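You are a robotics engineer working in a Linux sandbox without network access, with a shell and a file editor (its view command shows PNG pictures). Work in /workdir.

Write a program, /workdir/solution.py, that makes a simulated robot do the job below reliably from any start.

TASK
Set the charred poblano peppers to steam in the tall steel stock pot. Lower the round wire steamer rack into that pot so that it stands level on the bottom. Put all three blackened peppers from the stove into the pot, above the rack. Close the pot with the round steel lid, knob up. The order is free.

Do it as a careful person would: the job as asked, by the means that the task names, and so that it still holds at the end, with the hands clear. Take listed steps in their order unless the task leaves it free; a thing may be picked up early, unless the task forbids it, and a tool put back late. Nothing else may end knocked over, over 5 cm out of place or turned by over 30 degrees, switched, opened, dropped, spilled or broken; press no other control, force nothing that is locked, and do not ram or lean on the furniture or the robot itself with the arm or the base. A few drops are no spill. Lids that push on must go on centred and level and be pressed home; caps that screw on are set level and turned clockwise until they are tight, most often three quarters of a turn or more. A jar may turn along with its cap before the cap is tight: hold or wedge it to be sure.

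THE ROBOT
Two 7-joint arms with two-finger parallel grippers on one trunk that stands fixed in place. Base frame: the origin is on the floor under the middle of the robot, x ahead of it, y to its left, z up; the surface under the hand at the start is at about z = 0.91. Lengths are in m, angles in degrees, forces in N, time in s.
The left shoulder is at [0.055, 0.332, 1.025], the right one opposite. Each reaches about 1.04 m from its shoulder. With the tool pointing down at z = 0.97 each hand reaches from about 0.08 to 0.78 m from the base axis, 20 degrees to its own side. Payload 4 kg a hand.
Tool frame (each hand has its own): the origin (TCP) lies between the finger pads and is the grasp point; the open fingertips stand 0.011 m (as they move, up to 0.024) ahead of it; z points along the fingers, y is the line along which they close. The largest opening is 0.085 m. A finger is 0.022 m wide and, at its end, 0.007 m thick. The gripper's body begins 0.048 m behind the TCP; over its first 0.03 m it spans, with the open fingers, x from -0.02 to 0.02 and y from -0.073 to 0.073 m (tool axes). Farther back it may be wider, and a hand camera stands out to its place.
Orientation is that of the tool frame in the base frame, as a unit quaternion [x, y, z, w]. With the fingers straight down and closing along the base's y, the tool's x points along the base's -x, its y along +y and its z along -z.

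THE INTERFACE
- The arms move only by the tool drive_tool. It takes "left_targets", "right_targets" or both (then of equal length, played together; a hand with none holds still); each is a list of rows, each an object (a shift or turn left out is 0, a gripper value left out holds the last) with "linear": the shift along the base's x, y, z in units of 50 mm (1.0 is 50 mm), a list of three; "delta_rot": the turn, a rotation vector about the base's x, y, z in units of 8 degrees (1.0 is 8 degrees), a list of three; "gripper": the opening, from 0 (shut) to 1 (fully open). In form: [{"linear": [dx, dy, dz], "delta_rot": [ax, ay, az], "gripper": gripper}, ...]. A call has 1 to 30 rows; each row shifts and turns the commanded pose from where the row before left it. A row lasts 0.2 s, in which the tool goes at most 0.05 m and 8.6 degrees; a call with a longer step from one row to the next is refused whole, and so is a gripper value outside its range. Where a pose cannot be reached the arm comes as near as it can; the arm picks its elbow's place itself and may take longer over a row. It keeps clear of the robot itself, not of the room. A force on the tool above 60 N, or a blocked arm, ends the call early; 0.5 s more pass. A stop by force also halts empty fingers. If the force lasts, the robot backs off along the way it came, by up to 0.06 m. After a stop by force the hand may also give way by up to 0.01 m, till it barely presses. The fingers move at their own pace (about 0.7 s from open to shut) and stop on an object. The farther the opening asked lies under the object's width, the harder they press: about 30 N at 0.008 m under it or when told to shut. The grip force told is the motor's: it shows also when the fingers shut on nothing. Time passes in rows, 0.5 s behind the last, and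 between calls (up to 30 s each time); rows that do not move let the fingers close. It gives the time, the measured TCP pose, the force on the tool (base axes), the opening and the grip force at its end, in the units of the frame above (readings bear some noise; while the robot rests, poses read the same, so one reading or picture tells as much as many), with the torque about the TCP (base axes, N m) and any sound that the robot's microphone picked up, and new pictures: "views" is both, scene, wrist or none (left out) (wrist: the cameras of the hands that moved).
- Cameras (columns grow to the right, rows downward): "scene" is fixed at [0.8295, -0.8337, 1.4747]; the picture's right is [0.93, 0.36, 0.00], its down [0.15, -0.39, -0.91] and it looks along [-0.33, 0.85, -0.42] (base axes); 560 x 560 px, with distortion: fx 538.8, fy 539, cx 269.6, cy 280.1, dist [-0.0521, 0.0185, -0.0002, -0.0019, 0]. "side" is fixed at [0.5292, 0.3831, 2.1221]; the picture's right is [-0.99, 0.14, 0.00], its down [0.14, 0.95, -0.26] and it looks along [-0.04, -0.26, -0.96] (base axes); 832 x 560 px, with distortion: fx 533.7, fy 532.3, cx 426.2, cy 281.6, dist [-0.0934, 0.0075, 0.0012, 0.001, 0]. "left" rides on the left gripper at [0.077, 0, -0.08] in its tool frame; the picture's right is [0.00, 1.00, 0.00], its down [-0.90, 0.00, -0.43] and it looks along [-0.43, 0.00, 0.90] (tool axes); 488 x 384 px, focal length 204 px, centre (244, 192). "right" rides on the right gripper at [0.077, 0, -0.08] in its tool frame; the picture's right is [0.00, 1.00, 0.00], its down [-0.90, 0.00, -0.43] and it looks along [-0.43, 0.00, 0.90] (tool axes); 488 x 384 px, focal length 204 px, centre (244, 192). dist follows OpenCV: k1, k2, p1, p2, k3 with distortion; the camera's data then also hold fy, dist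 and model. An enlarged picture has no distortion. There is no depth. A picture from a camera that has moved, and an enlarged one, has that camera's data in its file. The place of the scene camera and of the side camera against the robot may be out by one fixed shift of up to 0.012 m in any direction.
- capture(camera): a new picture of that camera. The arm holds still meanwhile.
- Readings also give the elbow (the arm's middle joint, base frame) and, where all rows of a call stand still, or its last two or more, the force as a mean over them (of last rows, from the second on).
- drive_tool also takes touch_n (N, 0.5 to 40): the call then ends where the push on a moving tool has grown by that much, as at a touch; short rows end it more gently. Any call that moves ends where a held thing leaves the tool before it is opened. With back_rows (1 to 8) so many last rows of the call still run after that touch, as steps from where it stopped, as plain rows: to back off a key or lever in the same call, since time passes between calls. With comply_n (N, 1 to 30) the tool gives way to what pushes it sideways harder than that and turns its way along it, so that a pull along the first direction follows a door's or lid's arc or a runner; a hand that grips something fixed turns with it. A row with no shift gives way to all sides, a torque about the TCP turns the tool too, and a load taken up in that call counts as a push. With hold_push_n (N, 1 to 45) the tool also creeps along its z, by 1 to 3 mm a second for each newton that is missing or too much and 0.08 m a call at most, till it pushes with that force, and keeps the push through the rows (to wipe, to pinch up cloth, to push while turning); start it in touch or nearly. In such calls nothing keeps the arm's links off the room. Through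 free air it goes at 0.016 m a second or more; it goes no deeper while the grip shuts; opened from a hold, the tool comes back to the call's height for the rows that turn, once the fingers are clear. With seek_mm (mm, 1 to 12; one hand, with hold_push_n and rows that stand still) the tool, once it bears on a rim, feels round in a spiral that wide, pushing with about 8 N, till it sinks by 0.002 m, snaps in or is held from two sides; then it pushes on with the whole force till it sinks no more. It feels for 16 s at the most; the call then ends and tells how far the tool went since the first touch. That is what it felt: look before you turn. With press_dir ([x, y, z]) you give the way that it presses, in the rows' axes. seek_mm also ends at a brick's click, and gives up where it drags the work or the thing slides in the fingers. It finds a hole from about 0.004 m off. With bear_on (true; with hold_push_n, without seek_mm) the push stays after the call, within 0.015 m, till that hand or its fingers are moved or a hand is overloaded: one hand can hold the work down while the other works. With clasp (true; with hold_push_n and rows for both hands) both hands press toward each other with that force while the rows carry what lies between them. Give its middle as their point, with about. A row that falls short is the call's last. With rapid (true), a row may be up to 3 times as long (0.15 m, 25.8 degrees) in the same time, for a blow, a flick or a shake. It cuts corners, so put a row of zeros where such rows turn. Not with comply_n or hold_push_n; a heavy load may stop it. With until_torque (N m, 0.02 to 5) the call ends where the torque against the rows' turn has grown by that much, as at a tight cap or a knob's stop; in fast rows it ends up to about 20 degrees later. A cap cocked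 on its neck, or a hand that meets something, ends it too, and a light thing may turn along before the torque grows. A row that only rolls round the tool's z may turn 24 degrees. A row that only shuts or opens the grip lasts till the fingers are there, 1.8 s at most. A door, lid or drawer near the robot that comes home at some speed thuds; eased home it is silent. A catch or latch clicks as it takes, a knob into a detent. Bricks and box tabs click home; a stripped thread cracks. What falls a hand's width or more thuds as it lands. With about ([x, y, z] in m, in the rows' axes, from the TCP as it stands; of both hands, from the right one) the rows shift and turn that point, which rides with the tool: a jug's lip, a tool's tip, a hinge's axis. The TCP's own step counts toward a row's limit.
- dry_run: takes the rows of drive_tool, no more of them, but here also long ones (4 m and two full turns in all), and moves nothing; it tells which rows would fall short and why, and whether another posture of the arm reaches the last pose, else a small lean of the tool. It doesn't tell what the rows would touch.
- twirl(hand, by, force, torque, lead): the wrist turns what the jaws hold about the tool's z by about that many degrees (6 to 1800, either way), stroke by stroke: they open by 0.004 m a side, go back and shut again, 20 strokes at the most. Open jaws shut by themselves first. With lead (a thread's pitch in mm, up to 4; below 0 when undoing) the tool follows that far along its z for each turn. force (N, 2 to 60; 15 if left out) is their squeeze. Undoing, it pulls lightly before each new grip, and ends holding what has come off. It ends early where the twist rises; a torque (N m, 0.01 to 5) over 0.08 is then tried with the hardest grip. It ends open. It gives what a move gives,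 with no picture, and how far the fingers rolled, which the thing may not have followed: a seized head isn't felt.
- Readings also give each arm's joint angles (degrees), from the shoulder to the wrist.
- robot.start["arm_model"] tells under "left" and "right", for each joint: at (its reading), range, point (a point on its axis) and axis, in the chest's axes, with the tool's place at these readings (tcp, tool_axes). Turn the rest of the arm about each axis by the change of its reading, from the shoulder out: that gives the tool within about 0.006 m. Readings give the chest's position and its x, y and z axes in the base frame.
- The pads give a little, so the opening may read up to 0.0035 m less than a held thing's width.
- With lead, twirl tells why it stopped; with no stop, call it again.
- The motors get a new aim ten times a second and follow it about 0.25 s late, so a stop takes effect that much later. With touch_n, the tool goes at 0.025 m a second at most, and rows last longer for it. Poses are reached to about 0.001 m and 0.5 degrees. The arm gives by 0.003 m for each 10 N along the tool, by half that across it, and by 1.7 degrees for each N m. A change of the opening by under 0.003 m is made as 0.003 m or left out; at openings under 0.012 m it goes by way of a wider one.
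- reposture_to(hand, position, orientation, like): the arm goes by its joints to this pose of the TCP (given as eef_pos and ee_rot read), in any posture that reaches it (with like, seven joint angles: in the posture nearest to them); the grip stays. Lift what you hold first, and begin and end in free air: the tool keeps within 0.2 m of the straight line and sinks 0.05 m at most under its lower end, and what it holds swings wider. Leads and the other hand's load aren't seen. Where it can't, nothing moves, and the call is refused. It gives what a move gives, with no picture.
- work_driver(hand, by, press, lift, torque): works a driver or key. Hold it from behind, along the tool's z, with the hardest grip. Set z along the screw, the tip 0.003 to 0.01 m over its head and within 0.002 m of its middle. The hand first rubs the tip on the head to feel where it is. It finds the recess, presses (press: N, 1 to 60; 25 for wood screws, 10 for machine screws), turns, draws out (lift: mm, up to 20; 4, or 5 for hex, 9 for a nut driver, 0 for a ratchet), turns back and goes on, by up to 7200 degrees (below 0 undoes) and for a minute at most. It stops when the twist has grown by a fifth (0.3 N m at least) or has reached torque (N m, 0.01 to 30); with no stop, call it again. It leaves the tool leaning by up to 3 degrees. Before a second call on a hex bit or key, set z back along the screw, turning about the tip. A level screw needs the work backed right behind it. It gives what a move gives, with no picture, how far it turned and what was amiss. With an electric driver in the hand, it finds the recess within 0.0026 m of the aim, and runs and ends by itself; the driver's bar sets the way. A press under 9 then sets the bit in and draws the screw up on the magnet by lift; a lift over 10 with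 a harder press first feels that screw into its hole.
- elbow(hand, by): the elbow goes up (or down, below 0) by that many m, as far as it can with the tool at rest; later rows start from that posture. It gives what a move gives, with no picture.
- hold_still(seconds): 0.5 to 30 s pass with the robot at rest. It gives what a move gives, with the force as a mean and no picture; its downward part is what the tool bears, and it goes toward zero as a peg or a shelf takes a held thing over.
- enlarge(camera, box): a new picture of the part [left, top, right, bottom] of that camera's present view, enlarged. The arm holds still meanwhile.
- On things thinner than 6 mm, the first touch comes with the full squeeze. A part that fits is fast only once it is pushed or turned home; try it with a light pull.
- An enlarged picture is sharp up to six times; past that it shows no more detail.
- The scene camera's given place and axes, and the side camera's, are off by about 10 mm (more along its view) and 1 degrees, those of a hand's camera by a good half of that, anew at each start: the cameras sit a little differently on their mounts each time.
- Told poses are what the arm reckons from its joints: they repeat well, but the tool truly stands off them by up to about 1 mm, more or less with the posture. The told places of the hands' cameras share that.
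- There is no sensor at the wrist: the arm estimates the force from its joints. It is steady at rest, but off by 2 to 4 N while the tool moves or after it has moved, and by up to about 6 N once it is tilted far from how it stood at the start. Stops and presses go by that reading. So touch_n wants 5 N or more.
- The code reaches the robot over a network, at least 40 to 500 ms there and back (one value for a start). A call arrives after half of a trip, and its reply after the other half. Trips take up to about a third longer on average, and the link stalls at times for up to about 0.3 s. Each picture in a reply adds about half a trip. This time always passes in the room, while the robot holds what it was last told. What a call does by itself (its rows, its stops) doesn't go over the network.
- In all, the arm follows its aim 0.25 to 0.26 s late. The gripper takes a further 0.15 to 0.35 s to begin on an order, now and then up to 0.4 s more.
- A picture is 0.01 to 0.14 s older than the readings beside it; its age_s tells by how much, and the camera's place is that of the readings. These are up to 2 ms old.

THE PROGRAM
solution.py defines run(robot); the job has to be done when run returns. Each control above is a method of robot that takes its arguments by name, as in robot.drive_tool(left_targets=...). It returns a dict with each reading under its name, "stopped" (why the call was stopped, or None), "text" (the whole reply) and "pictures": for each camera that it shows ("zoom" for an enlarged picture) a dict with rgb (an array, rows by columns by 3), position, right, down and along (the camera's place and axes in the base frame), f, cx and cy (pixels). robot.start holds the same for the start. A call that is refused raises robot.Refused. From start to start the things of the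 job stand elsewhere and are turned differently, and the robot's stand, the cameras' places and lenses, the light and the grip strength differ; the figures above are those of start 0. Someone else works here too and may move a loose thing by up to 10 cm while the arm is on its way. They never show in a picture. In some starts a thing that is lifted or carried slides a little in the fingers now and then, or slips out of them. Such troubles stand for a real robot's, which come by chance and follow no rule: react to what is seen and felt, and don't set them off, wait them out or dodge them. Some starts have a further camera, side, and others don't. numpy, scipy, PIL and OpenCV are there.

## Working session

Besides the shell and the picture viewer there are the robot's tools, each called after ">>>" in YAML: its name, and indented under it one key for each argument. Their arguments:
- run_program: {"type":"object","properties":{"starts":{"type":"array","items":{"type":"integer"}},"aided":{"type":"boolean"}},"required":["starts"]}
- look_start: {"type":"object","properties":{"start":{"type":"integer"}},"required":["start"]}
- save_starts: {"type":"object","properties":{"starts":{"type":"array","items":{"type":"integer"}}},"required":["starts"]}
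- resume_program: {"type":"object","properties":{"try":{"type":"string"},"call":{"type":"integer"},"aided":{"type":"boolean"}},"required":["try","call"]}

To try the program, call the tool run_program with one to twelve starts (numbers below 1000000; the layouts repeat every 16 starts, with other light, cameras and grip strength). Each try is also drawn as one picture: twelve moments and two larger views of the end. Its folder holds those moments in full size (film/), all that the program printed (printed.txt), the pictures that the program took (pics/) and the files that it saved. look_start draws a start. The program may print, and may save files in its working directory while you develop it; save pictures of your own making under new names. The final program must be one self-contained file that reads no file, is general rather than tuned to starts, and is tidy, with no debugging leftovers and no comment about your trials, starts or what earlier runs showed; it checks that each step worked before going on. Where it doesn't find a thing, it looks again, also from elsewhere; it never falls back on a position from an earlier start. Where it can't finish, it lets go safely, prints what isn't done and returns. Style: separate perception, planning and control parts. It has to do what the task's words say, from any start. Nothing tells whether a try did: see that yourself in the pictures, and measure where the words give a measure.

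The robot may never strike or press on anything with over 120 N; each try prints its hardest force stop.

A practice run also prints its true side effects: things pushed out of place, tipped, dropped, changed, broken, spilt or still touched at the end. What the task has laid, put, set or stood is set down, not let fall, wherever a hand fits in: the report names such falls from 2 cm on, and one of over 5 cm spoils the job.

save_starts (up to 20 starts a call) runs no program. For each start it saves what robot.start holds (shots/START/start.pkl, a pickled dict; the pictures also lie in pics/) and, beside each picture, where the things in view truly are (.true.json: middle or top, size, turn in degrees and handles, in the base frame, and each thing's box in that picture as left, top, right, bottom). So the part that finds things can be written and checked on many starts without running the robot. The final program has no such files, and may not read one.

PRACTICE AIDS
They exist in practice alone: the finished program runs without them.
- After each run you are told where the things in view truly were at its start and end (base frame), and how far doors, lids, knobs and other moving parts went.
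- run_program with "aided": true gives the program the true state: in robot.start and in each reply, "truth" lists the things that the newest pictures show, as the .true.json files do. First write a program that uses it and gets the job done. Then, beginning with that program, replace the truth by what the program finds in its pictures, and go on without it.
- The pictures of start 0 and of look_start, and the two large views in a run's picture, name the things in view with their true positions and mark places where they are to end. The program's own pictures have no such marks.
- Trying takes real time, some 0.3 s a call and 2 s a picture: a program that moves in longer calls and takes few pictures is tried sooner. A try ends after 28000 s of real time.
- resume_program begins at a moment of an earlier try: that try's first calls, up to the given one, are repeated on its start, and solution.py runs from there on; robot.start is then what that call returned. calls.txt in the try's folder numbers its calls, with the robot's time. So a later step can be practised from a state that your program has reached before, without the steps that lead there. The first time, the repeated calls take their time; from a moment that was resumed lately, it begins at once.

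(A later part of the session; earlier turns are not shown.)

>>> run_program:
  starts: [3012,3013,3014,3015,3016,3017,3018,3019,3020,3021,3022,3023]

```text
start 3012: the program ran to its end; ended at 560 s after 298 calls; force stops 0; side effects: none; picture: runs/059_start3012/film.png
truly, at the start (base frame, m): steamer rack middle [0.716, 0.31, 0.931], turned -108.0 degrees; tamale pot top [0.55, 0.02, 0.917], turned 0.0 degrees; charred poblano pepper middle [0.601, -0.297, 0.968], turned 70.0 degrees; tamale pot middle [0.55, 0.02, 1.008], turned 0.0 degrees; charred poblano pepper middle [0.663, -0.265, 0.964], turned 73.0 degrees; charred poblano pepper middle [0.635, -0.384, 0.972], turned -144.0 degrees; tamale pot lid middle [0.436, 0.372, 0.942], turned -85.0 degrees; left rear burner knob middle [0.364, -0.305, 0.832], turned to 128.0 degrees (shut 0.0, open 170.0); burner cap middle [0.6, -0.325, 0.93], turned -90.0 degrees; left front burner knob middle [0.364, -0.195, 0.832], turned to 128.0 degrees (shut 0.0, open 170.0); oven dial middle [0.364, -0.5, 0.832], turned to 0.0 degrees (shut 0.0, open 270.0); burner grate middle [0.715, -0.325, 0.93], turned -90.0 degrees; tongs middle [0.457, 0.722, 0.927], turned 0.0 degrees
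truly, at the end (base frame, m): steamer rack middle [0.55, 0.02, 0.936], turned 148.0 degrees; tamale pot top [0.55, 0.02, 0.917], turned 0.0 degrees; charred poblano pepper middle [0.523, -0.008, 0.973], turned 54.0 degrees; tamale pot middle [0.55, 0.02, 1.008], turned 0.0 degrees; charred poblano pepper middle [0.593, 0.018, 0.974], turned 120.0 degrees; charred poblano pepper middle [0.542, 0.072, 0.986], turned -148.0 degrees; tamale pot lid middle [0.551, 0.021, 1.126], turned -123.0 degrees; burner cap middle [0.6, -0.325, 0.93], turned -90.0 degrees; oven dial middle [0.364, -0.5, 0.832], turned to 0.0 degrees (shut 0.0, open 270.0); left rear burner knob middle [0.364, -0.305, 0.832], turned to 128.0 degrees (shut 0.0, open 170.0); burner grate middle [0.715, -0.325, 0.93], turned -90.0 degrees; tongs middle [0.457, 0.722, 0.927], turned 0.0 degrees; burner cap middle [0.6, -0.675, 0.93], turned -90.0 degrees; left front burner knob middle [0.364, -0.195, 0.832], turned to 128.0 degrees (shut 0.0, open 170.0)
truly, parts that move: left rear burner knob turns from 0 (shut) to 170 (open) degrees: 128 at the start, 128 to 128 on the way, 128 at the end; left front burner knob turns from 0 (shut) to 170 (open) degrees: 128 at the start, 128 to 128 on the way, 128 at the end; oven dial turns from 0 (shut) to 270 (open) degrees: 0 at the start, 0 to 0 on the way, 0 at the end; top drawer slides from 0 (shut) to 475 (open) mm: 0 at the start, 0 to 0 on the way, 0 at the end; dial turns from 0 (shut) to 355 (open) degrees: 0 at the start, 0 to 0 on the way, 0 at the end
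The peppers lie on the rack in the pot, and the lid is on.

start 3013: the program ran to its end; ended at 693 s after 325 calls; force stops 0; side effects: none; picture: runs/059_start3013/film.png
truly, at the start (base frame, m): steamer rack middle [0.83, 0.27, 0.931], turned -90.0 degrees; tamale pot top [0.514, 0.054, 0.917], turned -14.0 degrees; charred poblano pepper middle [0.651, -0.247, 0.968], turned 70.0 degrees; tamale pot middle [0.514, 0.054, 1.008], turned -14.0 degrees; charred poblano pepper middle [0.713, -0.215, 0.964], turned 73.0 degrees; charred poblano pepper middle [0.685, -0.334, 0.972], turned -144.0 degrees; tamale pot lid middle [0.547, 0.422, 0.942], turned 176.0 degrees; left rear burner knob middle [0.414, -0.255, 0.832], turned to 128.0 degrees (shut 0.0, open 170.0); oven dial middle [0.414, -0.45, 0.832], turned to 0.0 degrees (shut 0.0, open 270.0); burner cap middle [0.65, -0.275, 0.93], turned -90.0 degrees; left front burner knob middle [0.414, -0.145, 0.832], turned to 128.0 degrees (shut 0.0, open 170.0); right rear burner knob middle [0.414, -0.645, 0.832], turned to 128.0 degrees (shut 0.0, open 170.0); burner grate middle [0.765, -0.275, 0.93], turned -90.0 degrees; burner cap middle [0.65, -0.625, 0.93], turned -90.0 degrees
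truly, at the end (base frame, m): steamer rack middle [0.514, 0.054, 0.936], turned -32.0 degrees; tamale pot top [0.514, 0.054, 0.917], turned -14.0 degrees; charred poblano pepper middle [0.521, 0.004, 0.973], turned 73.0 degrees; tamale pot middle [0.514, 0.054, 1.008], turned -14.0 degrees; charred poblano pepper middle [0.469, 0.075, 0.974], turned -67.0 degrees; charred poblano pepper middle [0.538, 0.07, 0.996], turned 166.0 degrees; tamale pot lid middle [0.514, 0.053, 1.126], turned 144.0 degrees; oven dial middle [0.414, -0.45, 0.832], turned to 0.0 degrees (shut 0.0, open 270.0); burner cap middle [0.65, -0.275, 0.93], turned -90.0 degrees; left rear burner knob middle [0.414, -0.255, 0.832], turned to 128.0 degrees (shut 0.0, open 170.0); burner cap middle [0.65, -0.625, 0.93], turned -90.0 degrees; right rear burner knob middle [0.414, -0.645, 0.832], turned to 128.0 degrees (shut 0.0, open 170.0)
truly, parts that move: left rear burner knob turns from 0 (shut) to 170 (open) degrees: 128 at the start, 128 to 128 on the way, 128 at the end; oven dial turns from 0 (shut) to 270 (open) degrees: 0 at the start, 0 to 0 on the way, 0 at the end; left front burner knob turns from 0 (shut) to 170 (open) degrees: 128 at the start, 128 to 128 on the way, 128 at the end; right rear burner knob turns from 0 (shut) to 170 (open) degrees: 128 at the start, 128 to 128 on the way, 128 at the end; top drawer slides from 0 (shut) to 475 (open) mm: 0 at the start, 0 to 0 on the way, 0 at the end; dial turns from 0 (shut) to 355 (open) degrees: 0 at the start, 0 to 0 on the way, 0 at the end
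Looking again, as the thing to take has moved.
The peppers lie on the rack in the pot, and the lid is on.

start 3014: the program ran to its end; ended at 507 s after 307 calls; force stops 0; side effects: none; picture: runs/059_start3014/film.png
truly, at the start (base frame, m): steamer rack middle [0.747, 0.311, 0.931], turned 169.0 degrees; tamale pot top [0.586, -0.034, 0.917], turned -153.0 degrees; charred poblano pepper middle [0.601, -0.347, 0.968], turned 70.0 degrees; tamale pot middle [0.586, -0.034, 1.008], turned -153.0 degrees; charred poblano pepper middle [0.663, -0.315, 0.964], turned 73.0 degrees; charred poblano pepper middle [0.635, -0.434, 0.972], turned -144.0 degrees; tamale pot lid middle [0.439, 0.296, 0.942], turned 5.0 degrees; left rear burner knob middle [0.364, -0.355, 0.832], turned to 128.0 degrees (shut 0.0, open 170.0); burner cap middle [0.6, -0.375, 0.93], turned -90.0 degrees; left front burner knob middle [0.364, -0.245, 0.832], turned to 128.0 degrees (shut 0.0, open 170.0); oven dial middle [0.364, -0.55, 0.832], turned to 0.0 degrees (shut 0.0, open 270.0); burner grate middle [0.715, -0.375, 0.93], turned -90.0 degrees; tongs middle [0.457, 0.672, 0.927], turned 0.0 degrees
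truly, at the end (base frame, m): steamer rack middle [0.585, -0.033, 0.936], turned 146.0 degrees; tamale pot top [0.586, -0.034, 0.917], turned -153.0 degrees; charred poblano pepper middle [0.538, -0.033, 0.973], turned 5.0 degrees; tamale pot middle [0.586, -0.034, 1.008], turned -153.0 degrees; charred poblano pepper middle [0.63, -0.051, 0.974], turned 107.0 degrees; charred poblano pepper middle [0.594, -0.01, 1.004], turned -171.0 degrees; tamale pot lid middle [0.587, -0.033, 1.126], turned -25.0 degrees; burner cap middle [0.6, -0.375, 0.93], turned -90.0 degrees; left rear burner knob middle [0.364, -0.355, 0.832], turned to 128.0 degrees (shut 0.0, open 170.0); tongs middle [0.457, 0.672, 0.927], turned 0.0 degrees; burner grate middle [0.715, -0.375, 0.93], turned -90.0 degrees; left front burner knob middle [0.364, -0.245, 0.832], turned to 128.0 degrees (shut 0.0, open 170.0)
truly, parts that move: left rear burner knob turns from 0 (shut) to 170 (open) degrees: 128 at the start, 128 to 128 on the way, 128 at the end; left front burner knob turns from 0 (shut) to 170 (open) degrees: 128 at the start, 128 to 128 on the way, 128 at the end; oven dial turns from 0 (shut) to 270 (open) degrees: 0 at the start, 0 to 0 on the way, 0 at the end; dial turns from 0 (shut) to 355 (open) degrees: 0 at the start, 0 to 0 on the way, 0 at the end; top drawer slides from 0 (shut) to 475 (open) mm: 0 at the start, 0 to 0 on the way, 0 at the end; kitchen scale tare button slides from 0 (shut) to 2 (open) mm: -0 at the start, -0 to -0 on the way, -0 at the end; second drawer slides from 0 (shut) to 475 (open) mm: 0 at the start, 0 to 0 on the way, 0 at the end
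The peppers lie on the rack in the pot, and the lid is on.

start 3015: the program ran to its end; ended at 502 s after 304 calls; force stops 0; side effects: none; picture: runs/059_start3015/film.png
truly, at the start (base frame, m): steamer rack middle [0.73, 0.22, 0.931], turned -90.0 degrees; tamale pot top [0.5, 0.02, 0.917], turned 0.0 degrees; charred poblano pepper middle [0.551, -0.297, 0.968], turned 70.0 degrees; tamale pot middle [0.5, 0.02, 1.008], turned 0.0 degrees; charred poblano pepper middle [0.613, -0.265, 0.964], turned 73.0 degrees; charred poblano pepper middle [0.585, -0.384, 0.972], turned -144.0 degrees; tamale pot lid middle [0.438, 0.35, 0.942], turned -84.0 degrees; burner cap middle [0.55, -0.325, 0.93], turned -90.0 degrees; left rear burner knob middle [0.314, -0.305, 0.832], turned to 128.0 degrees (shut 0.0, open 170.0); left front burner knob middle [0.314, -0.195, 0.832], turned to 128.0 degrees (shut 0.0, open 170.0); oven dial middle [0.314, -0.5, 0.832], turned to 0.0 degrees (shut 0.0, open 270.0); burner grate middle [0.665, -0.325, 0.93], turned -90.0 degrees; burner cap middle [0.55, -0.675, 0.93], turned -90.0 degrees; tongs middle [0.407, 0.722, 0.927], turned 0.0 degrees; top drawer middle [0.528, 0.115, 0.78], slid to 0.0 (shut 0.0, open 0.475); spoon rest middle [0.703, -0.508, 0.924], turned -1.0 degrees
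truly, at the end (base frame, m): steamer rack middle [0.5, 0.02, 0.936], turned -35.0 degrees; tamale pot top [0.5, 0.02, 0.917], turned 0.0 degrees; charred poblano pepper middle [0.468, -0.012, 0.973], turned 35.0 degrees; tamale pot middle [0.5, 0.02, 1.008], turned 0.0 degrees; charred poblano pepper middle [0.485, 0.063, 0.973], turned -30.0 degrees; charred poblano pepper middle [0.536, 0.022, 0.993], turned 133.0 degrees; tamale pot lid middle [0.5, 0.019, 1.126], turned -122.0 degrees; burner cap middle [0.55, -0.325, 0.93], turned -90.0 degrees; burner grate middle [0.665, -0.325, 0.93], turned -90.0 degrees; oven dial middle [0.314, -0.5, 0.832], turned to 0.0 degrees (shut 0.0, open 270.0); burner cap middle [0.55, -0.675, 0.93], turned -90.0 degrees; left rear burner knob middle [0.314, -0.305, 0.832], turned to 128.0 degrees (shut 0.0, open 170.0); tongs middle [0.407, 0.722, 0.927], turned 0.0 degrees; spoon rest middle [0.703, -0.508, 0.924], turned -1.0 degrees; left front burner knob middle [0.314, -0.195, 0.832], turned to 128.0 degrees (shut 0.0, open 170.0); burner grate middle [0.665, -0.675, 0.93], turned -90.0 degrees
truly, parts that move: left rear burner knob turns from 0 (shut) to 170 (open) degrees: 128 at the start, 128 to 128 on the way, 128 at the end; left front burner knob turns from 0 (shut) to 170 (open) degrees: 128 at the start, 128 to 128 on the way, 128 at the end; oven dial turns from 0 (shut) to 270 (open) degrees: 0 at the start, 0 to 0 on the way, 0 at the end; top drawer slides from 0 (shut) to 475 (open) mm: 0 at the start, 0 to 0 on the way, 0 at the end; dial turns from 0 (shut) to 355 (open) degrees: 0 at the start, 0 to 0 on the way, 0 at the end; second drawer slides from 0 (shut) to 475 (open) mm: 0 at the start, 0 to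 0 on the way, 0 at the end
The peppers lie on the rack in the pot, and the lid is on.

start 3016: the program ran to its end; ended at 511 s after 306 calls; force stops 0; side effects: none; picture: runs/059_start3016/film.png
truly, at the start (base frame, m): steamer rack middle [0.831, 0.185, 0.931], turned 179.0 degrees; tamale pot top [0.551, -0.031, 0.918], turned -179.0 degrees; charred poblano pepper middle [0.651, -0.297, 0.968], turned 70.0 degrees; tamale pot middle [0.551, -0.03, 1.009], turned -179.0 degrees; charred poblano pepper middle [0.713, -0.265, 0.964], turned 73.0 degrees; charred poblano pepper middle [0.685, -0.384, 0.972], turned -144.0 degrees; tamale pot lid middle [0.543, 0.345, 0.942], turned -154.0 degrees; left rear burner knob middle [0.414, -0.305, 0.832], turned to 128.0 degrees (shut 0.0, open 170.0); left front burner knob middle [0.414, -0.195, 0.832], turned to 128.0 degrees (shut 0.0, open 170.0); burner cap middle [0.65, -0.325, 0.93], turned -90.0 degrees; oven dial middle [0.414, -0.5, 0.832], turned to 0.0 degrees (shut 0.0, open 270.0); burner grate middle [0.765, -0.325, 0.93], turned -90.0 degrees
truly, at the end (base frame, m): steamer rack middle [0.55, -0.029, 0.937], turned 143.0 degrees; tamale pot top [0.551, -0.031, 0.918], turned -179.0 degrees; charred poblano pepper middle [0.594, -0.065, 0.974], turned 126.0 degrees; tamale pot middle [0.551, -0.03, 1.009], turned -179.0 degrees; charred poblano pepper middle [0.496, -0.033, 0.974], turned 7.0 degrees; charred poblano pepper middle [0.558, 0.003, 0.992], turned -171.0 degrees; tamale pot lid middle [0.55, -0.031, 1.128], turned 169.0 degrees; burner cap middle [0.65, -0.325, 0.93], turned -90.0 degrees; oven dial middle [0.414, -0.5, 0.832], turned to 0.0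 degrees (shut 0.0, open 270.0); left rear burner knob middle [0.414, -0.305, 0.832], turned to 128.0 degrees (shut 0.0, open 170.0); tongs middle [0.507, 0.722, 0.927], turned 0.0 degrees; left front burner knob middle [0.414, -0.195, 0.832], turned to 128.0 degrees (shut 0.0, open 170.0); burner cap middle [0.65, -0.675, 0.93], turned -90.0 degrees; burner grate middle [0.765, -0.325, 0.93], turned -90.0 degrees
truly, parts that move: left rear burner knob turns from 0 (shut) to 170 (open) degrees: 128 at the start, 128 to 128 on the way, 128 at the end; left front burner knob turns from 0 (shut) to 170 (open) degrees: 128 at the start, 128 to 128 on the way, 128 at the end; oven dial turns from 0 (shut) to 270 (open) degrees: 0 at the start, 0 to 0 on the way, 0 at the end; top drawer slides from 0 (shut) to 475 (open) mm: 0 at the start, 0 to 0 on the way, 0 at the end; dial turns from 0 (shut) to 355 (open) degrees: 0 at the start, 0 to 0 on the way, 0 at the end
The peppers lie on the rack in the pot, and the lid is on.

start 3017: the program ran to its end; ended at 532 s after 325 calls; force stops 0; side effects: none; picture: runs/059_start3017/film.png
truly, at the start (base frame, m): steamer rack middle [0.78, 0.17, 0.931], turned -90.0 degrees; tamale pot top [0.55, -0.03, 0.917], turned 0.0 degrees; charred poblano pepper middle [0.601, -0.347, 0.968], turned 70.0 degrees; tamale pot middle [0.55, -0.03, 1.008], turned 0.0 degrees; charred poblano pepper middle [0.663, -0.315, 0.964], turned 73.0 degrees; charred poblano pepper middle [0.635, -0.434, 0.972], turned -144.0 degrees; tamale pot lid middle [0.472, 0.3, 0.942], turned -62.0 degrees; left rear burner knob middle [0.364, -0.355, 0.832], turned to 128.0 degrees (shut 0.0, open 170.0); burner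 cap middle [0.6, -0.375, 0.93], turned -90.0 degrees; left front burner knob middle [0.364, -0.245, 0.832], turned to 128.0 degrees (shut 0.0, open 170.0); oven dial middle [0.364, -0.55, 0.832], turned to 0.0 degrees (shut 0.0, open 270.0); burner grate middle [0.715, -0.375, 0.93], turned -90.0 degrees; tongs middle [0.457, 0.672, 0.927], turned 0.0 degrees
truly, at the end (base frame, m): steamer rack middle [0.549, -0.029, 0.936], turned -36.0 degrees; tamale pot top [0.55, -0.03, 0.917], turned 0.0 degrees; charred poblano pepper middle [0.546, -0.076, 0.973], turned 65.0 degrees; tamale pot middle [0.55, -0.03, 1.008], turned 0.0 degrees; charred poblano pepper middle [0.514, -0.016, 0.974], turned 10.0 degrees; charred poblano pepper middle [0.571, -0.01, 0.997], turned 172.0 degrees; tamale pot lid middle [0.551, -0.03, 1.126], turned -96.0 degrees; burner cap middle [0.6, -0.375, 0.93], turned -90.0 degrees; left rear burner knob middle [0.364, -0.355, 0.832], turned to 128.0 degrees (shut 0.0, open 170.0); tongs middle [0.457, 0.672, 0.927], turned 0.0 degrees; burner grate middle [0.715, -0.375, 0.93], turned -90.0 degrees; left front burner knob middle [0.364, -0.245, 0.832], turned to 128.0 degrees (shut 0.0, open 170.0)
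truly, parts that move: left rear burner knob turns from 0 (shut) to 170 (open) degrees: 128 at the start, 128 to 128 on the way, 128 at the end; left front burner knob turns from 0 (shut) to 170 (open) degrees: 128 at the start, 128 to 128 on the way, 128 at the end; oven dial turns from 0 (shut) to 270 (open) degrees: 0 at the start, 0 to 0 on the way, 0 at the end; dial turns from 0 (shut) to 355 (open) degrees: 0 at the start, 0 to 0 on the way, 0 at the end
The peppers lie on the rack in the pot, and the lid is on.

start 3018: the program ran to its end; ended at 680 s after 328 calls; force stops 0; side effects: none; picture: runs/059_start3018/film.png
truly, at the start (base frame, m): steamer rack middle [0.767, 0.232, 0.931], turned 86.0 degrees; tamale pot top [0.55, -0.03, 0.917], turned 0.0 degrees; charred poblano pepper middle [0.601, -0.347, 0.968], turned 70.0 degrees; tamale pot middle [0.55, -0.03, 1.008], turned 0.0 degrees; charred poblano pepper middle [0.663, -0.315, 0.964], turned 73.0 degrees; charred poblano pepper middle [0.635, -0.434, 0.972], turned -144.0 degrees; tamale pot lid middle [0.462, 0.343, 0.942], turned -5.0 degrees; left rear burner knob middle [0.364, -0.355, 0.832], turned to 128.0 degrees (shut 0.0, open 170.0); burner cap middle [0.6, -0.375, 0.93], turned -90.0 degrees; left front burner knob middle [0.364, -0.245, 0.832], turned to 128.0 degrees (shut 0.0, open 170.0); oven dial middle [0.364, -0.55, 0.832], turned to 0.0 degrees (shut 0.0, open 270.0); burner grate middle [0.715, -0.375, 0.93], turned -90.0 degrees; tongs middle [0.457, 0.672, 0.927], turned 0.0 degrees
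truly, at the end (base frame, m): steamer rack middle [0.547, -0.031, 0.936], turned 143.0 degrees; tamale pot top [0.55, -0.03, 0.917], turned 0.0 degrees; charred poblano pepper middle [0.504, -0.033, 0.973], turned 4.0 degrees; tamale pot middle [0.55, -0.03, 1.008], turned 0.0 degrees; charred poblano pepper middle [0.599, -0.017, 0.974], turned 138.0 degrees; charred poblano pepper middle [0.54, 0.029, 0.987], turned -159.0 degrees; tamale pot lid middle [0.551, -0.03, 1.126], turned -43.0 degrees; burner cap middle [0.6, -0.375, 0.93], turned -90.0 degrees; left rear burner knob middle [0.364, -0.355, 0.832], turned to 128.0 degrees (shut 0.0, open 170.0); tongs middle [0.457, 0.672, 0.927], turned 0.0 degrees; burner grate middle [0.715, -0.375, 0.93], turned -90.0 degrees; left front burner knob middle [0.364, -0.245, 0.832], turned to 128.0 degrees (shut 0.0, open 170.0); burner cap middle [0.6, -0.725, 0.93], turned -90.0 degrees
truly, parts that move: left rear burner knob turns from 0 (shut) to 170 (open) degrees: 128 at the start, 128 to 128 on the way, 128 at the end; left front burner knob turns from 0 (shut) to 170 (open) degrees: 128 at the start, 128 to 128 on the way, 128 at the end; oven dial turns from 0 (shut) to 270 (open) degrees: 0 at the start, 0 to 0 on the way, 0 at the end; dial turns from 0 (shut) to 355 (open) degrees: 0 at the start, 0 to 0 on the way, 0 at the end; top drawer slides from 0 (shut) to 475 (open) mm: 0 at the start, 0 to 0 on the way, 0 at the end; second drawer slides from 0 (shut) to 475 (open) mm: 0 at the start, 0 to 0 on the way, 0 at the end
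Looking again, as the thing to take has moved.
The peppers lie on the rack in the pot, and the lid is on.

start 3019: the program ran to its end; ended at 510 s after 305 calls; force stops 0; side effects: none; picture: runs/059_start3019/film.png
truly, at the start (base frame, m): steamer rack middle [0.83, 0.27, 0.931], turned -90.0 degrees; tamale pot top [0.494, 0.052, 0.917], turned 87.0 degrees; charred poblano pepper middle [0.651, -0.247, 0.968], turned 70.0 degrees; tamale pot middle [0.494, 0.052, 1.008], turned 87.0 degrees; charred poblano pepper middle [0.713, -0.215, 0.964], turned 73.0 degrees; charred poblano pepper middle [0.685, -0.334, 0.972], turned -144.0 degrees; tamale pot lid middle [0.499, 0.411, 0.942], turned -15.0 degrees; left rear burner knob middle [0.414, -0.255, 0.832], turned to 128.0 degrees (shut 0.0, open 170.0); oven dial middle [0.414, -0.45, 0.832], turned to 0.0 degrees (shut 0.0, open 270.0); burner cap middle [0.65, -0.275, 0.93], turned -90.0 degrees; left front burner knob middle [0.414, -0.145, 0.832], turned to 128.0 degrees (shut 0.0, open 170.0); right rear burner knob middle [0.414, -0.645, 0.832], turned to 128.0 degrees (shut 0.0, open 170.0); burner grate middle [0.765, -0.275, 0.93], turned -90.0 degrees; burner cap middle [0.65, -0.625, 0.93], turned -90.0 degrees
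truly, at the end (base frame, m): steamer rack middle [0.495, 0.054, 0.936], turned -33.0 degrees; tamale pot top [0.494, 0.052, 0.917], turned 87.0 degrees; charred poblano pepper middle [0.453, 0.027, 0.973], turned 30.0 degrees; tamale pot middle [0.494, 0.052, 1.008], turned 87.0 degrees; charred poblano pepper middle [0.502, 0.101, 0.974], turned -60.0 degrees; charred poblano pepper middle [0.528, 0.041, 0.994], turned -158.0 degrees; tamale pot lid middle [0.494, 0.052, 1.126], turned -59.0 degrees; burner cap middle [0.65, -0.275, 0.93], turned -90.0 degrees; left rear burner knob middle [0.414, -0.255, 0.832], turned to 128.0 degrees (shut 0.0, open 170.0); burner cap middle [0.65, -0.625, 0.93], turned -90.0 degrees; right rear burner knob middle [0.414, -0.645, 0.832], turned to 128.0 degrees (shut 0.0, open 170.0)
truly, parts that move: left rear burner knob turns from 0 (shut) to 170 (open) degrees: 128 at the start, 128 to 128 on the way, 128 at the end; oven dial turns from 0 (shut) to 270 (open) degrees: 0 at the start, 0 to 0 on the way, 0 at the end; left front burner knob turns from 0 (shut) to 170 (open) degrees: 128 at the start, 128 to 128 on the way, 128 at the end; right rear burner knob turns from 0 (shut) to 170 (open) degrees: 128 at the start, 128 to 128 on the way, 128 at the end; top drawer slides from 0 (shut) to 475 (open) mm: 0 at the start, 0 to 0 on the way, 0 at the end; dial turns from 0 (shut) to 355 (open) degrees: 0 at the start, 0 to 0 on the way, 0 at the end
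The peppers lie on the rack in the pot, and the lid is on.

start 3020: the program ran to its end; ended at 553 s after 322 calls; force stops 0; side effects: none; picture: runs/059_start3020/film.png
truly, at the start (base frame, m): steamer rack middle [0.759, 0.347, 0.931], turned -87.0 degrees; tamale pot top [0.728, 0.011, 0.917], turned -13.0 degrees; charred poblano pepper middle [0.601, -0.297, 0.968], turned 70.0 degrees; tamale pot middle [0.728, 0.011, 1.008], turned -13.0 degrees; charred poblano pepper middle [0.663, -0.265, 0.964], turned 73.0 degrees; charred poblano pepper middle [0.635, -0.384, 0.972], turned -144.0 degrees; tamale pot lid middle [0.45, 0.317, 0.942], turned 1.0 degrees; left rear burner knob middle [0.364, -0.305, 0.832], turned to 128.0 degrees (shut 0.0, open 170.0); burner cap middle [0.6, -0.325, 0.93], turned -90.0 degrees; left front burner knob middle [0.364, -0.195, 0.832], turned to 128.0 degrees (shut 0.0, open 170.0); oven dial middle [0.364, -0.5, 0.832], turned to 0.0 degrees (shut 0.0, open 270.0); burner grate middle [0.715, -0.325, 0.93], turned -90.0 degrees; tongs middle [0.457, 0.722, 0.927], turned 0.0 degrees
truly, at the end (base frame, m): steamer rack middle [0.726, 0.006, 0.936], turned -34.0 degrees; tamale pot top [0.728, 0.011, 0.917], turned -12.0 degrees; charred poblano pepper middle [0.776, -0.017, 0.973], turned 134.0 degrees; tamale pot middle [0.728, 0.011, 1.008], turned -12.0 degrees; charred poblano pepper middle [0.716, 0.048, 0.974], turned 6.0 degrees; charred poblano pepper middle [0.736, 0.0, 1.002], turned -121.0 degrees; tamale pot lid middle [0.727, 0.01, 1.126], turned -23.0 degrees; burner cap middle [0.6, -0.325, 0.93], turned -90.0 degrees; oven dial middle [0.364, -0.5, 0.832],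 turned to 0.0 degrees (shut 0.0, open 270.0); left rear burner knob middle [0.364, -0.305, 0.832], turned to 128.0 degrees (shut 0.0, open 170.0); burner grate middle [0.715, -0.325, 0.93], turned -90.0 degrees; tongs middle [0.457, 0.722, 0.927], turned 0.0 degrees; burner cap middle [0.6, -0.675, 0.93], turned -90.0 degrees; left front burner knob middle [0.364, -0.195, 0.832], turned to 128.0 degrees (shut 0.0, open 170.0)
truly, parts that move: left rear burner knob turns from 0 (shut) to 170 (open) degrees: 128 at the start, 128 to 128 on the way, 128 at the end; left front burner knob turns from 0 (shut) to 170 (open) degrees: 128 at the start, 128 to 128 on the way, 128 at the end; oven dial turns from 0 (shut) to 270 (open) degrees: 0 at the start, 0 to 0 on the way, 0 at the end; top drawer slides from 0 (shut) to 475 (open) mm: 0 at the start, 0 to 0 on the way, 0 at the end; dial turns from 0 (shut) to 355 (open) degrees: 0 at the start, 0 to 0 on the way, 0 at the end; kitchen scale tare button slides from 0 (shut) to 2 (open) mm: -0 at the start, -0 to -0 on the way, -0 at the end; second drawer slides from 0 (shut) to 475 (open) mm: 0 at the start, 0 to 0 on the way, 0 at the end
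The peppers lie on the rack in the pot, and the lid is on.

start 3021: the program ran to its end; ended at 475 s after 296 calls; force stops 0; side effects: none; picture: runs/059_start3021/film.png
truly, at the start (base frame, m): steamer rack middle [0.712, 0.274, 0.931], turned 174.0 degrees; tamale pot top [0.5, 0.02, 0.917], turned 0.0 degrees; charred poblano pepper middle [0.551, -0.297, 0.968], turned 70.0 degrees; tamale pot middle [0.5, 0.02, 1.008], turned 0.0 degrees; charred poblano pepper middle [0.613, -0.265, 0.964], turned 73.0 degrees; charred poblano pepper middle [0.585, -0.384, 0.972], turned -144.0 degrees; tamale pot lid middle [0.403, 0.324, 0.942], turned -98.0 degrees; burner cap middle [0.55, -0.325, 0.93], turned -90.0 degrees; left rear burner knob middle [0.314, -0.305, 0.832], turned to 128.0 degrees (shut 0.0, open 170.0); left front burner knob middle [0.314, -0.195, 0.832], turned to 128.0 degrees (shut 0.0, open 170.0); oven dial middle [0.314, -0.5, 0.832], turned to 0.0 degrees (shut 0.0, open 270.0); burner grate middle [0.665, -0.325, 0.93], turned -90.0 degrees; burner cap middle [0.55, -0.675, 0.93], turned -90.0 degrees; tongs middle [0.407, 0.722, 0.927], turned 0.0 degrees; top drawer middle [0.528, 0.115, 0.78], slid to 0.0 (shut 0.0, open 0.475); spoon rest middle [0.703, -0.508, 0.924], turned -1.0 degrees
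truly, at the end (base frame, m): steamer rack middle [0.499, 0.021, 0.936], turned 145.0 degrees; tamale pot top [0.5, 0.02, 0.917], turned 0.0 degrees; charred poblano pepper middle [0.504, -0.021, 0.973], turned 72.0 degrees; tamale pot middle [0.5, 0.02, 1.008], turned 0.0 degrees; charred poblano pepper middle [0.463, 0.045, 0.974], turned 11.0 degrees; charred poblano pepper middle [0.526, 0.045, 0.997], turned 162.0 degrees; tamale pot lid middle [0.5, 0.021, 1.127], turned -132.0 degrees; burner cap middle [0.55, -0.325, 0.93], turned -90.0 degrees; burner grate middle [0.665, -0.325, 0.93], turned -90.0 degrees; left rear burner knob middle [0.314, -0.305, 0.832], turned to 128.0 degrees (shut 0.0, open 170.0); burner cap middle [0.55, -0.675, 0.93], turned -90.0 degrees; tongs middle [0.407, 0.722, 0.927], turned 0.0 degrees; spoon rest middle [0.703, -0.508, 0.924], turned -1.0 degrees; left front burner knob middle [0.314, -0.195, 0.832], turned to 128.0 degrees (shut 0.0, open 170.0)
truly, parts that move: left rear burner knob turns from 0 (shut) to 170 (open) degrees: 128 at the start, 128 to 128 on the way, 128 at the end; left front burner knob turns from 0 (shut) to 170 (open) degrees: 128 at the start, 128 to 128 on the way, 128 at the end; oven dial turns from 0 (shut) to 270 (open) degrees: 0 at the start, 0 to 0 on the way, 0 at the end; top drawer slides from 0 (shut) to 475 (open) mm: 0 at the start, 0 to 0 on the way, 0 at the end; dial turns from 0 (shut) to 355 (open) degrees: 0 at the start, 0 to 0 on the way, 0 at the end; right rear burner knob turns from 0 (shut) to 170 (open) degrees: 128 at the start, 128 to 128 on the way, 128 at the end
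The peppers lie on the rack in the pot, and the lid is on.

start 3022: the program ran to its end; ended at 521 s after 325 calls; force stops 0; side effects: none; picture: runs/059_start3022/film.png
truly, at the start (base frame, m): steamer rack middle [0.828, 0.136, 0.931], turned 102.0 degrees; tamale pot top [0.528, 0.028, 0.918], turned 176.0 degrees; charred poblano pepper middle [0.651, -0.247, 0.968], turned 70.0 degrees; tamale pot middle [0.528, 0.029, 1.008], turned 176.0 degrees; charred poblano pepper middle [0.713, -0.215, 0.964], turned 73.0 degrees; charred poblano pepper middle [0.685, -0.334, 0.972], turned -144.0 degrees; tamale pot lid middle [0.506, 0.427, 0.942], turned -174.0 degrees; left rear burner knob middle [0.414, -0.255, 0.832], turned to 128.0 degrees (shut 0.0, open 170.0); oven dial middle [0.414, -0.45, 0.832], turned to 0.0 degrees (shut 0.0, open 270.0); burner cap middle [0.65, -0.275, 0.93], turned -90.0 degrees; left front burner knob middle [0.414, -0.145, 0.832], turned to 128.0 degrees (shut 0.0, open 170.0); right rear burner knob middle [0.414, -0.645, 0.832], turned to 128.0 degrees (shut 0.0, open 170.0); burner grate middle [0.765, -0.275, 0.93], turned -90.0 degrees; burner cap middle [0.65, -0.625, 0.93], turned -90.0 degrees
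truly, at the end (base frame, m): steamer rack middle [0.53, 0.03, 0.937], turned 148.0 degrees; tamale pot top [0.528, 0.028, 0.918], turned 176.0 degrees; charred poblano pepper middle [0.579, 0.015, 0.974], turned 149.0 degrees; tamale pot middle [0.528, 0.029, 1.008], turned 176.0 degrees; charred poblano pepper middle [0.484, -0.002, 0.975], turned 44.0 degrees; charred poblano pepper middle [0.517, 0.056, 0.994], turned -142.0 degrees; tamale pot lid middle [0.528, 0.029, 1.127], turned 141.0 degrees; oven dial middle [0.414, -0.45, 0.832], turned to 0.0 degrees (shut 0.0, open 270.0); burner cap middle [0.65, -0.275, 0.93], turned -90.0 degrees; left rear burner knob middle [0.414, -0.255, 0.832], turned to 128.0 degrees (shut 0.0, open 170.0); burner cap middle [0.65, -0.625, 0.93], turned -90.0 degrees; right rear burner knob middle [0.414, -0.645, 0.832], turned to 128.0 degrees (shut 0.0, open 170.0); burner grate middle [0.765, -0.275, 0.93], turned -90.0 degrees
truly, parts that move: left rear burner knob turns from 0 (shut) to 170 (open) degrees: 128 at the start, 128 to 128 on the way, 128 at the end; oven dial turns from 0 (shut) to 270 (open) degrees: 0 at the start, 0 to 0 on the way, 0 at the end; left front burner knob turns from 0 (shut) to 170 (open) degrees: 128 at the start, 128 to 128 on the way, 128 at the end; right rear burner knob turns from 0 (shut) to 170 (open) degrees: 128 at the start, 128 to 128 on the way, 128 at the end; top drawer slides from 0 (shut) to 475 (open) mm: 0 at the start, 0 to 0 on the way, 0 at the end; dial turns from 0 (shut) to 355 (open) degrees: 0 at the start, 0 to 0 on the way, 0 at the end
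The peppers lie on the rack in the pot, and the lid is on.

start 3023: the program ran to its end; ended at 610 s after 291 calls; force stops 0; side effects: none; picture: runs/059_start3023/film.png
truly, at the start (base frame, m): steamer rack middle [0.73, 0.17, 0.931], turned -90.0 degrees; tamale pot top [0.5, -0.03, 0.917], turned 0.0 degrees; charred poblano pepper middle [0.551, -0.347, 0.968], turned 70.0 degrees; tamale pot middle [0.5, -0.03, 1.008], turned 0.0 degrees; charred poblano pepper middle [0.613, -0.315, 0.964], turned 73.0 degrees; charred poblano pepper middle [0.585, -0.434, 0.972], turned -144.0 degrees; tamale pot lid middle [0.412, 0.285, 0.942], turned 130.0 degrees; burner cap middle [0.55, -0.375, 0.93], turned -90.0 degrees; left rear burner knob middle [0.314, -0.355, 0.832], turned to 128.0 degrees (shut 0.0, open 170.0); left front burner knob middle [0.314, -0.245, 0.832], turned to 128.0 degrees (shut 0.0, open 170.0); burner grate middle [0.665, -0.375, 0.93], turned -90.0 degrees; oven dial middle [0.314, -0.55, 0.832], turned to 0.0 degrees (shut 0.0, open 270.0); tongs middle [0.407, 0.672, 0.927], turned 0.0 degrees
truly, at the end (base frame, m): steamer rack middle [0.501, -0.03, 0.936], turned -39.0 degrees; tamale pot top [0.5, -0.03, 0.917], turned 0.0 degrees; charred poblano pepper middle [0.456, -0.063, 0.973], turned 23.0 degrees; tamale pot middle [0.5, -0.03, 1.008], turned 0.0 degrees; charred poblano pepper middle [0.49, 0.015, 0.974], turned -46.0 degrees; charred poblano pepper middle [0.52, -0.046, 0.997], turned 179.0 degrees; tamale pot lid middle [0.499, -0.03, 1.126], turned 97.0 degrees; burner cap middle [0.55, -0.375, 0.93], turned -90.0 degrees; burner grate middle [0.665, -0.375, 0.93], turned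 -90.0 degrees; tongs middle [0.407, 0.672, 0.927], turned 0.0 degrees; oven dial middle [0.314, -0.55, 0.832], turned to 0.0 degrees (shut 0.0, open 270.0); left front burner knob middle [0.314, -0.245, 0.832], turned to 128.0 degrees (shut 0.0, open 170.0); raw poblano pepper middle [0.705, 0.589, 0.942], turned -170.0 degrees; burner cap middle [0.55, -0.725, 0.93], turned -90.0 degrees; raw poblano pepper middle [0.689, 0.642, 0.941], turned 11.0 degrees; dinner plate middle [0.695, 0.615, 0.924], turned -90.0 degrees
truly, parts that move: left rear burner knob turns from 0 (shut) to 170 (open) degrees: 128 at the start, 128 to 128 on the way, 128 at the end; left front burner knob turns from 0 (shut) to 170 (open) degrees: 128 at the start, 128 to 128 on the way, 128 at the end; oven dial turns from 0 (shut) to 270 (open) degrees: 0 at the start, 0 to 0 on the way, 0 at the end; dial turns from 0 (shut) to 355 (open) degrees: 0 at the start, 0 to 0 on the way, 0 at the end
The peppers lie on the rack in the pot, and the lid is on.
```

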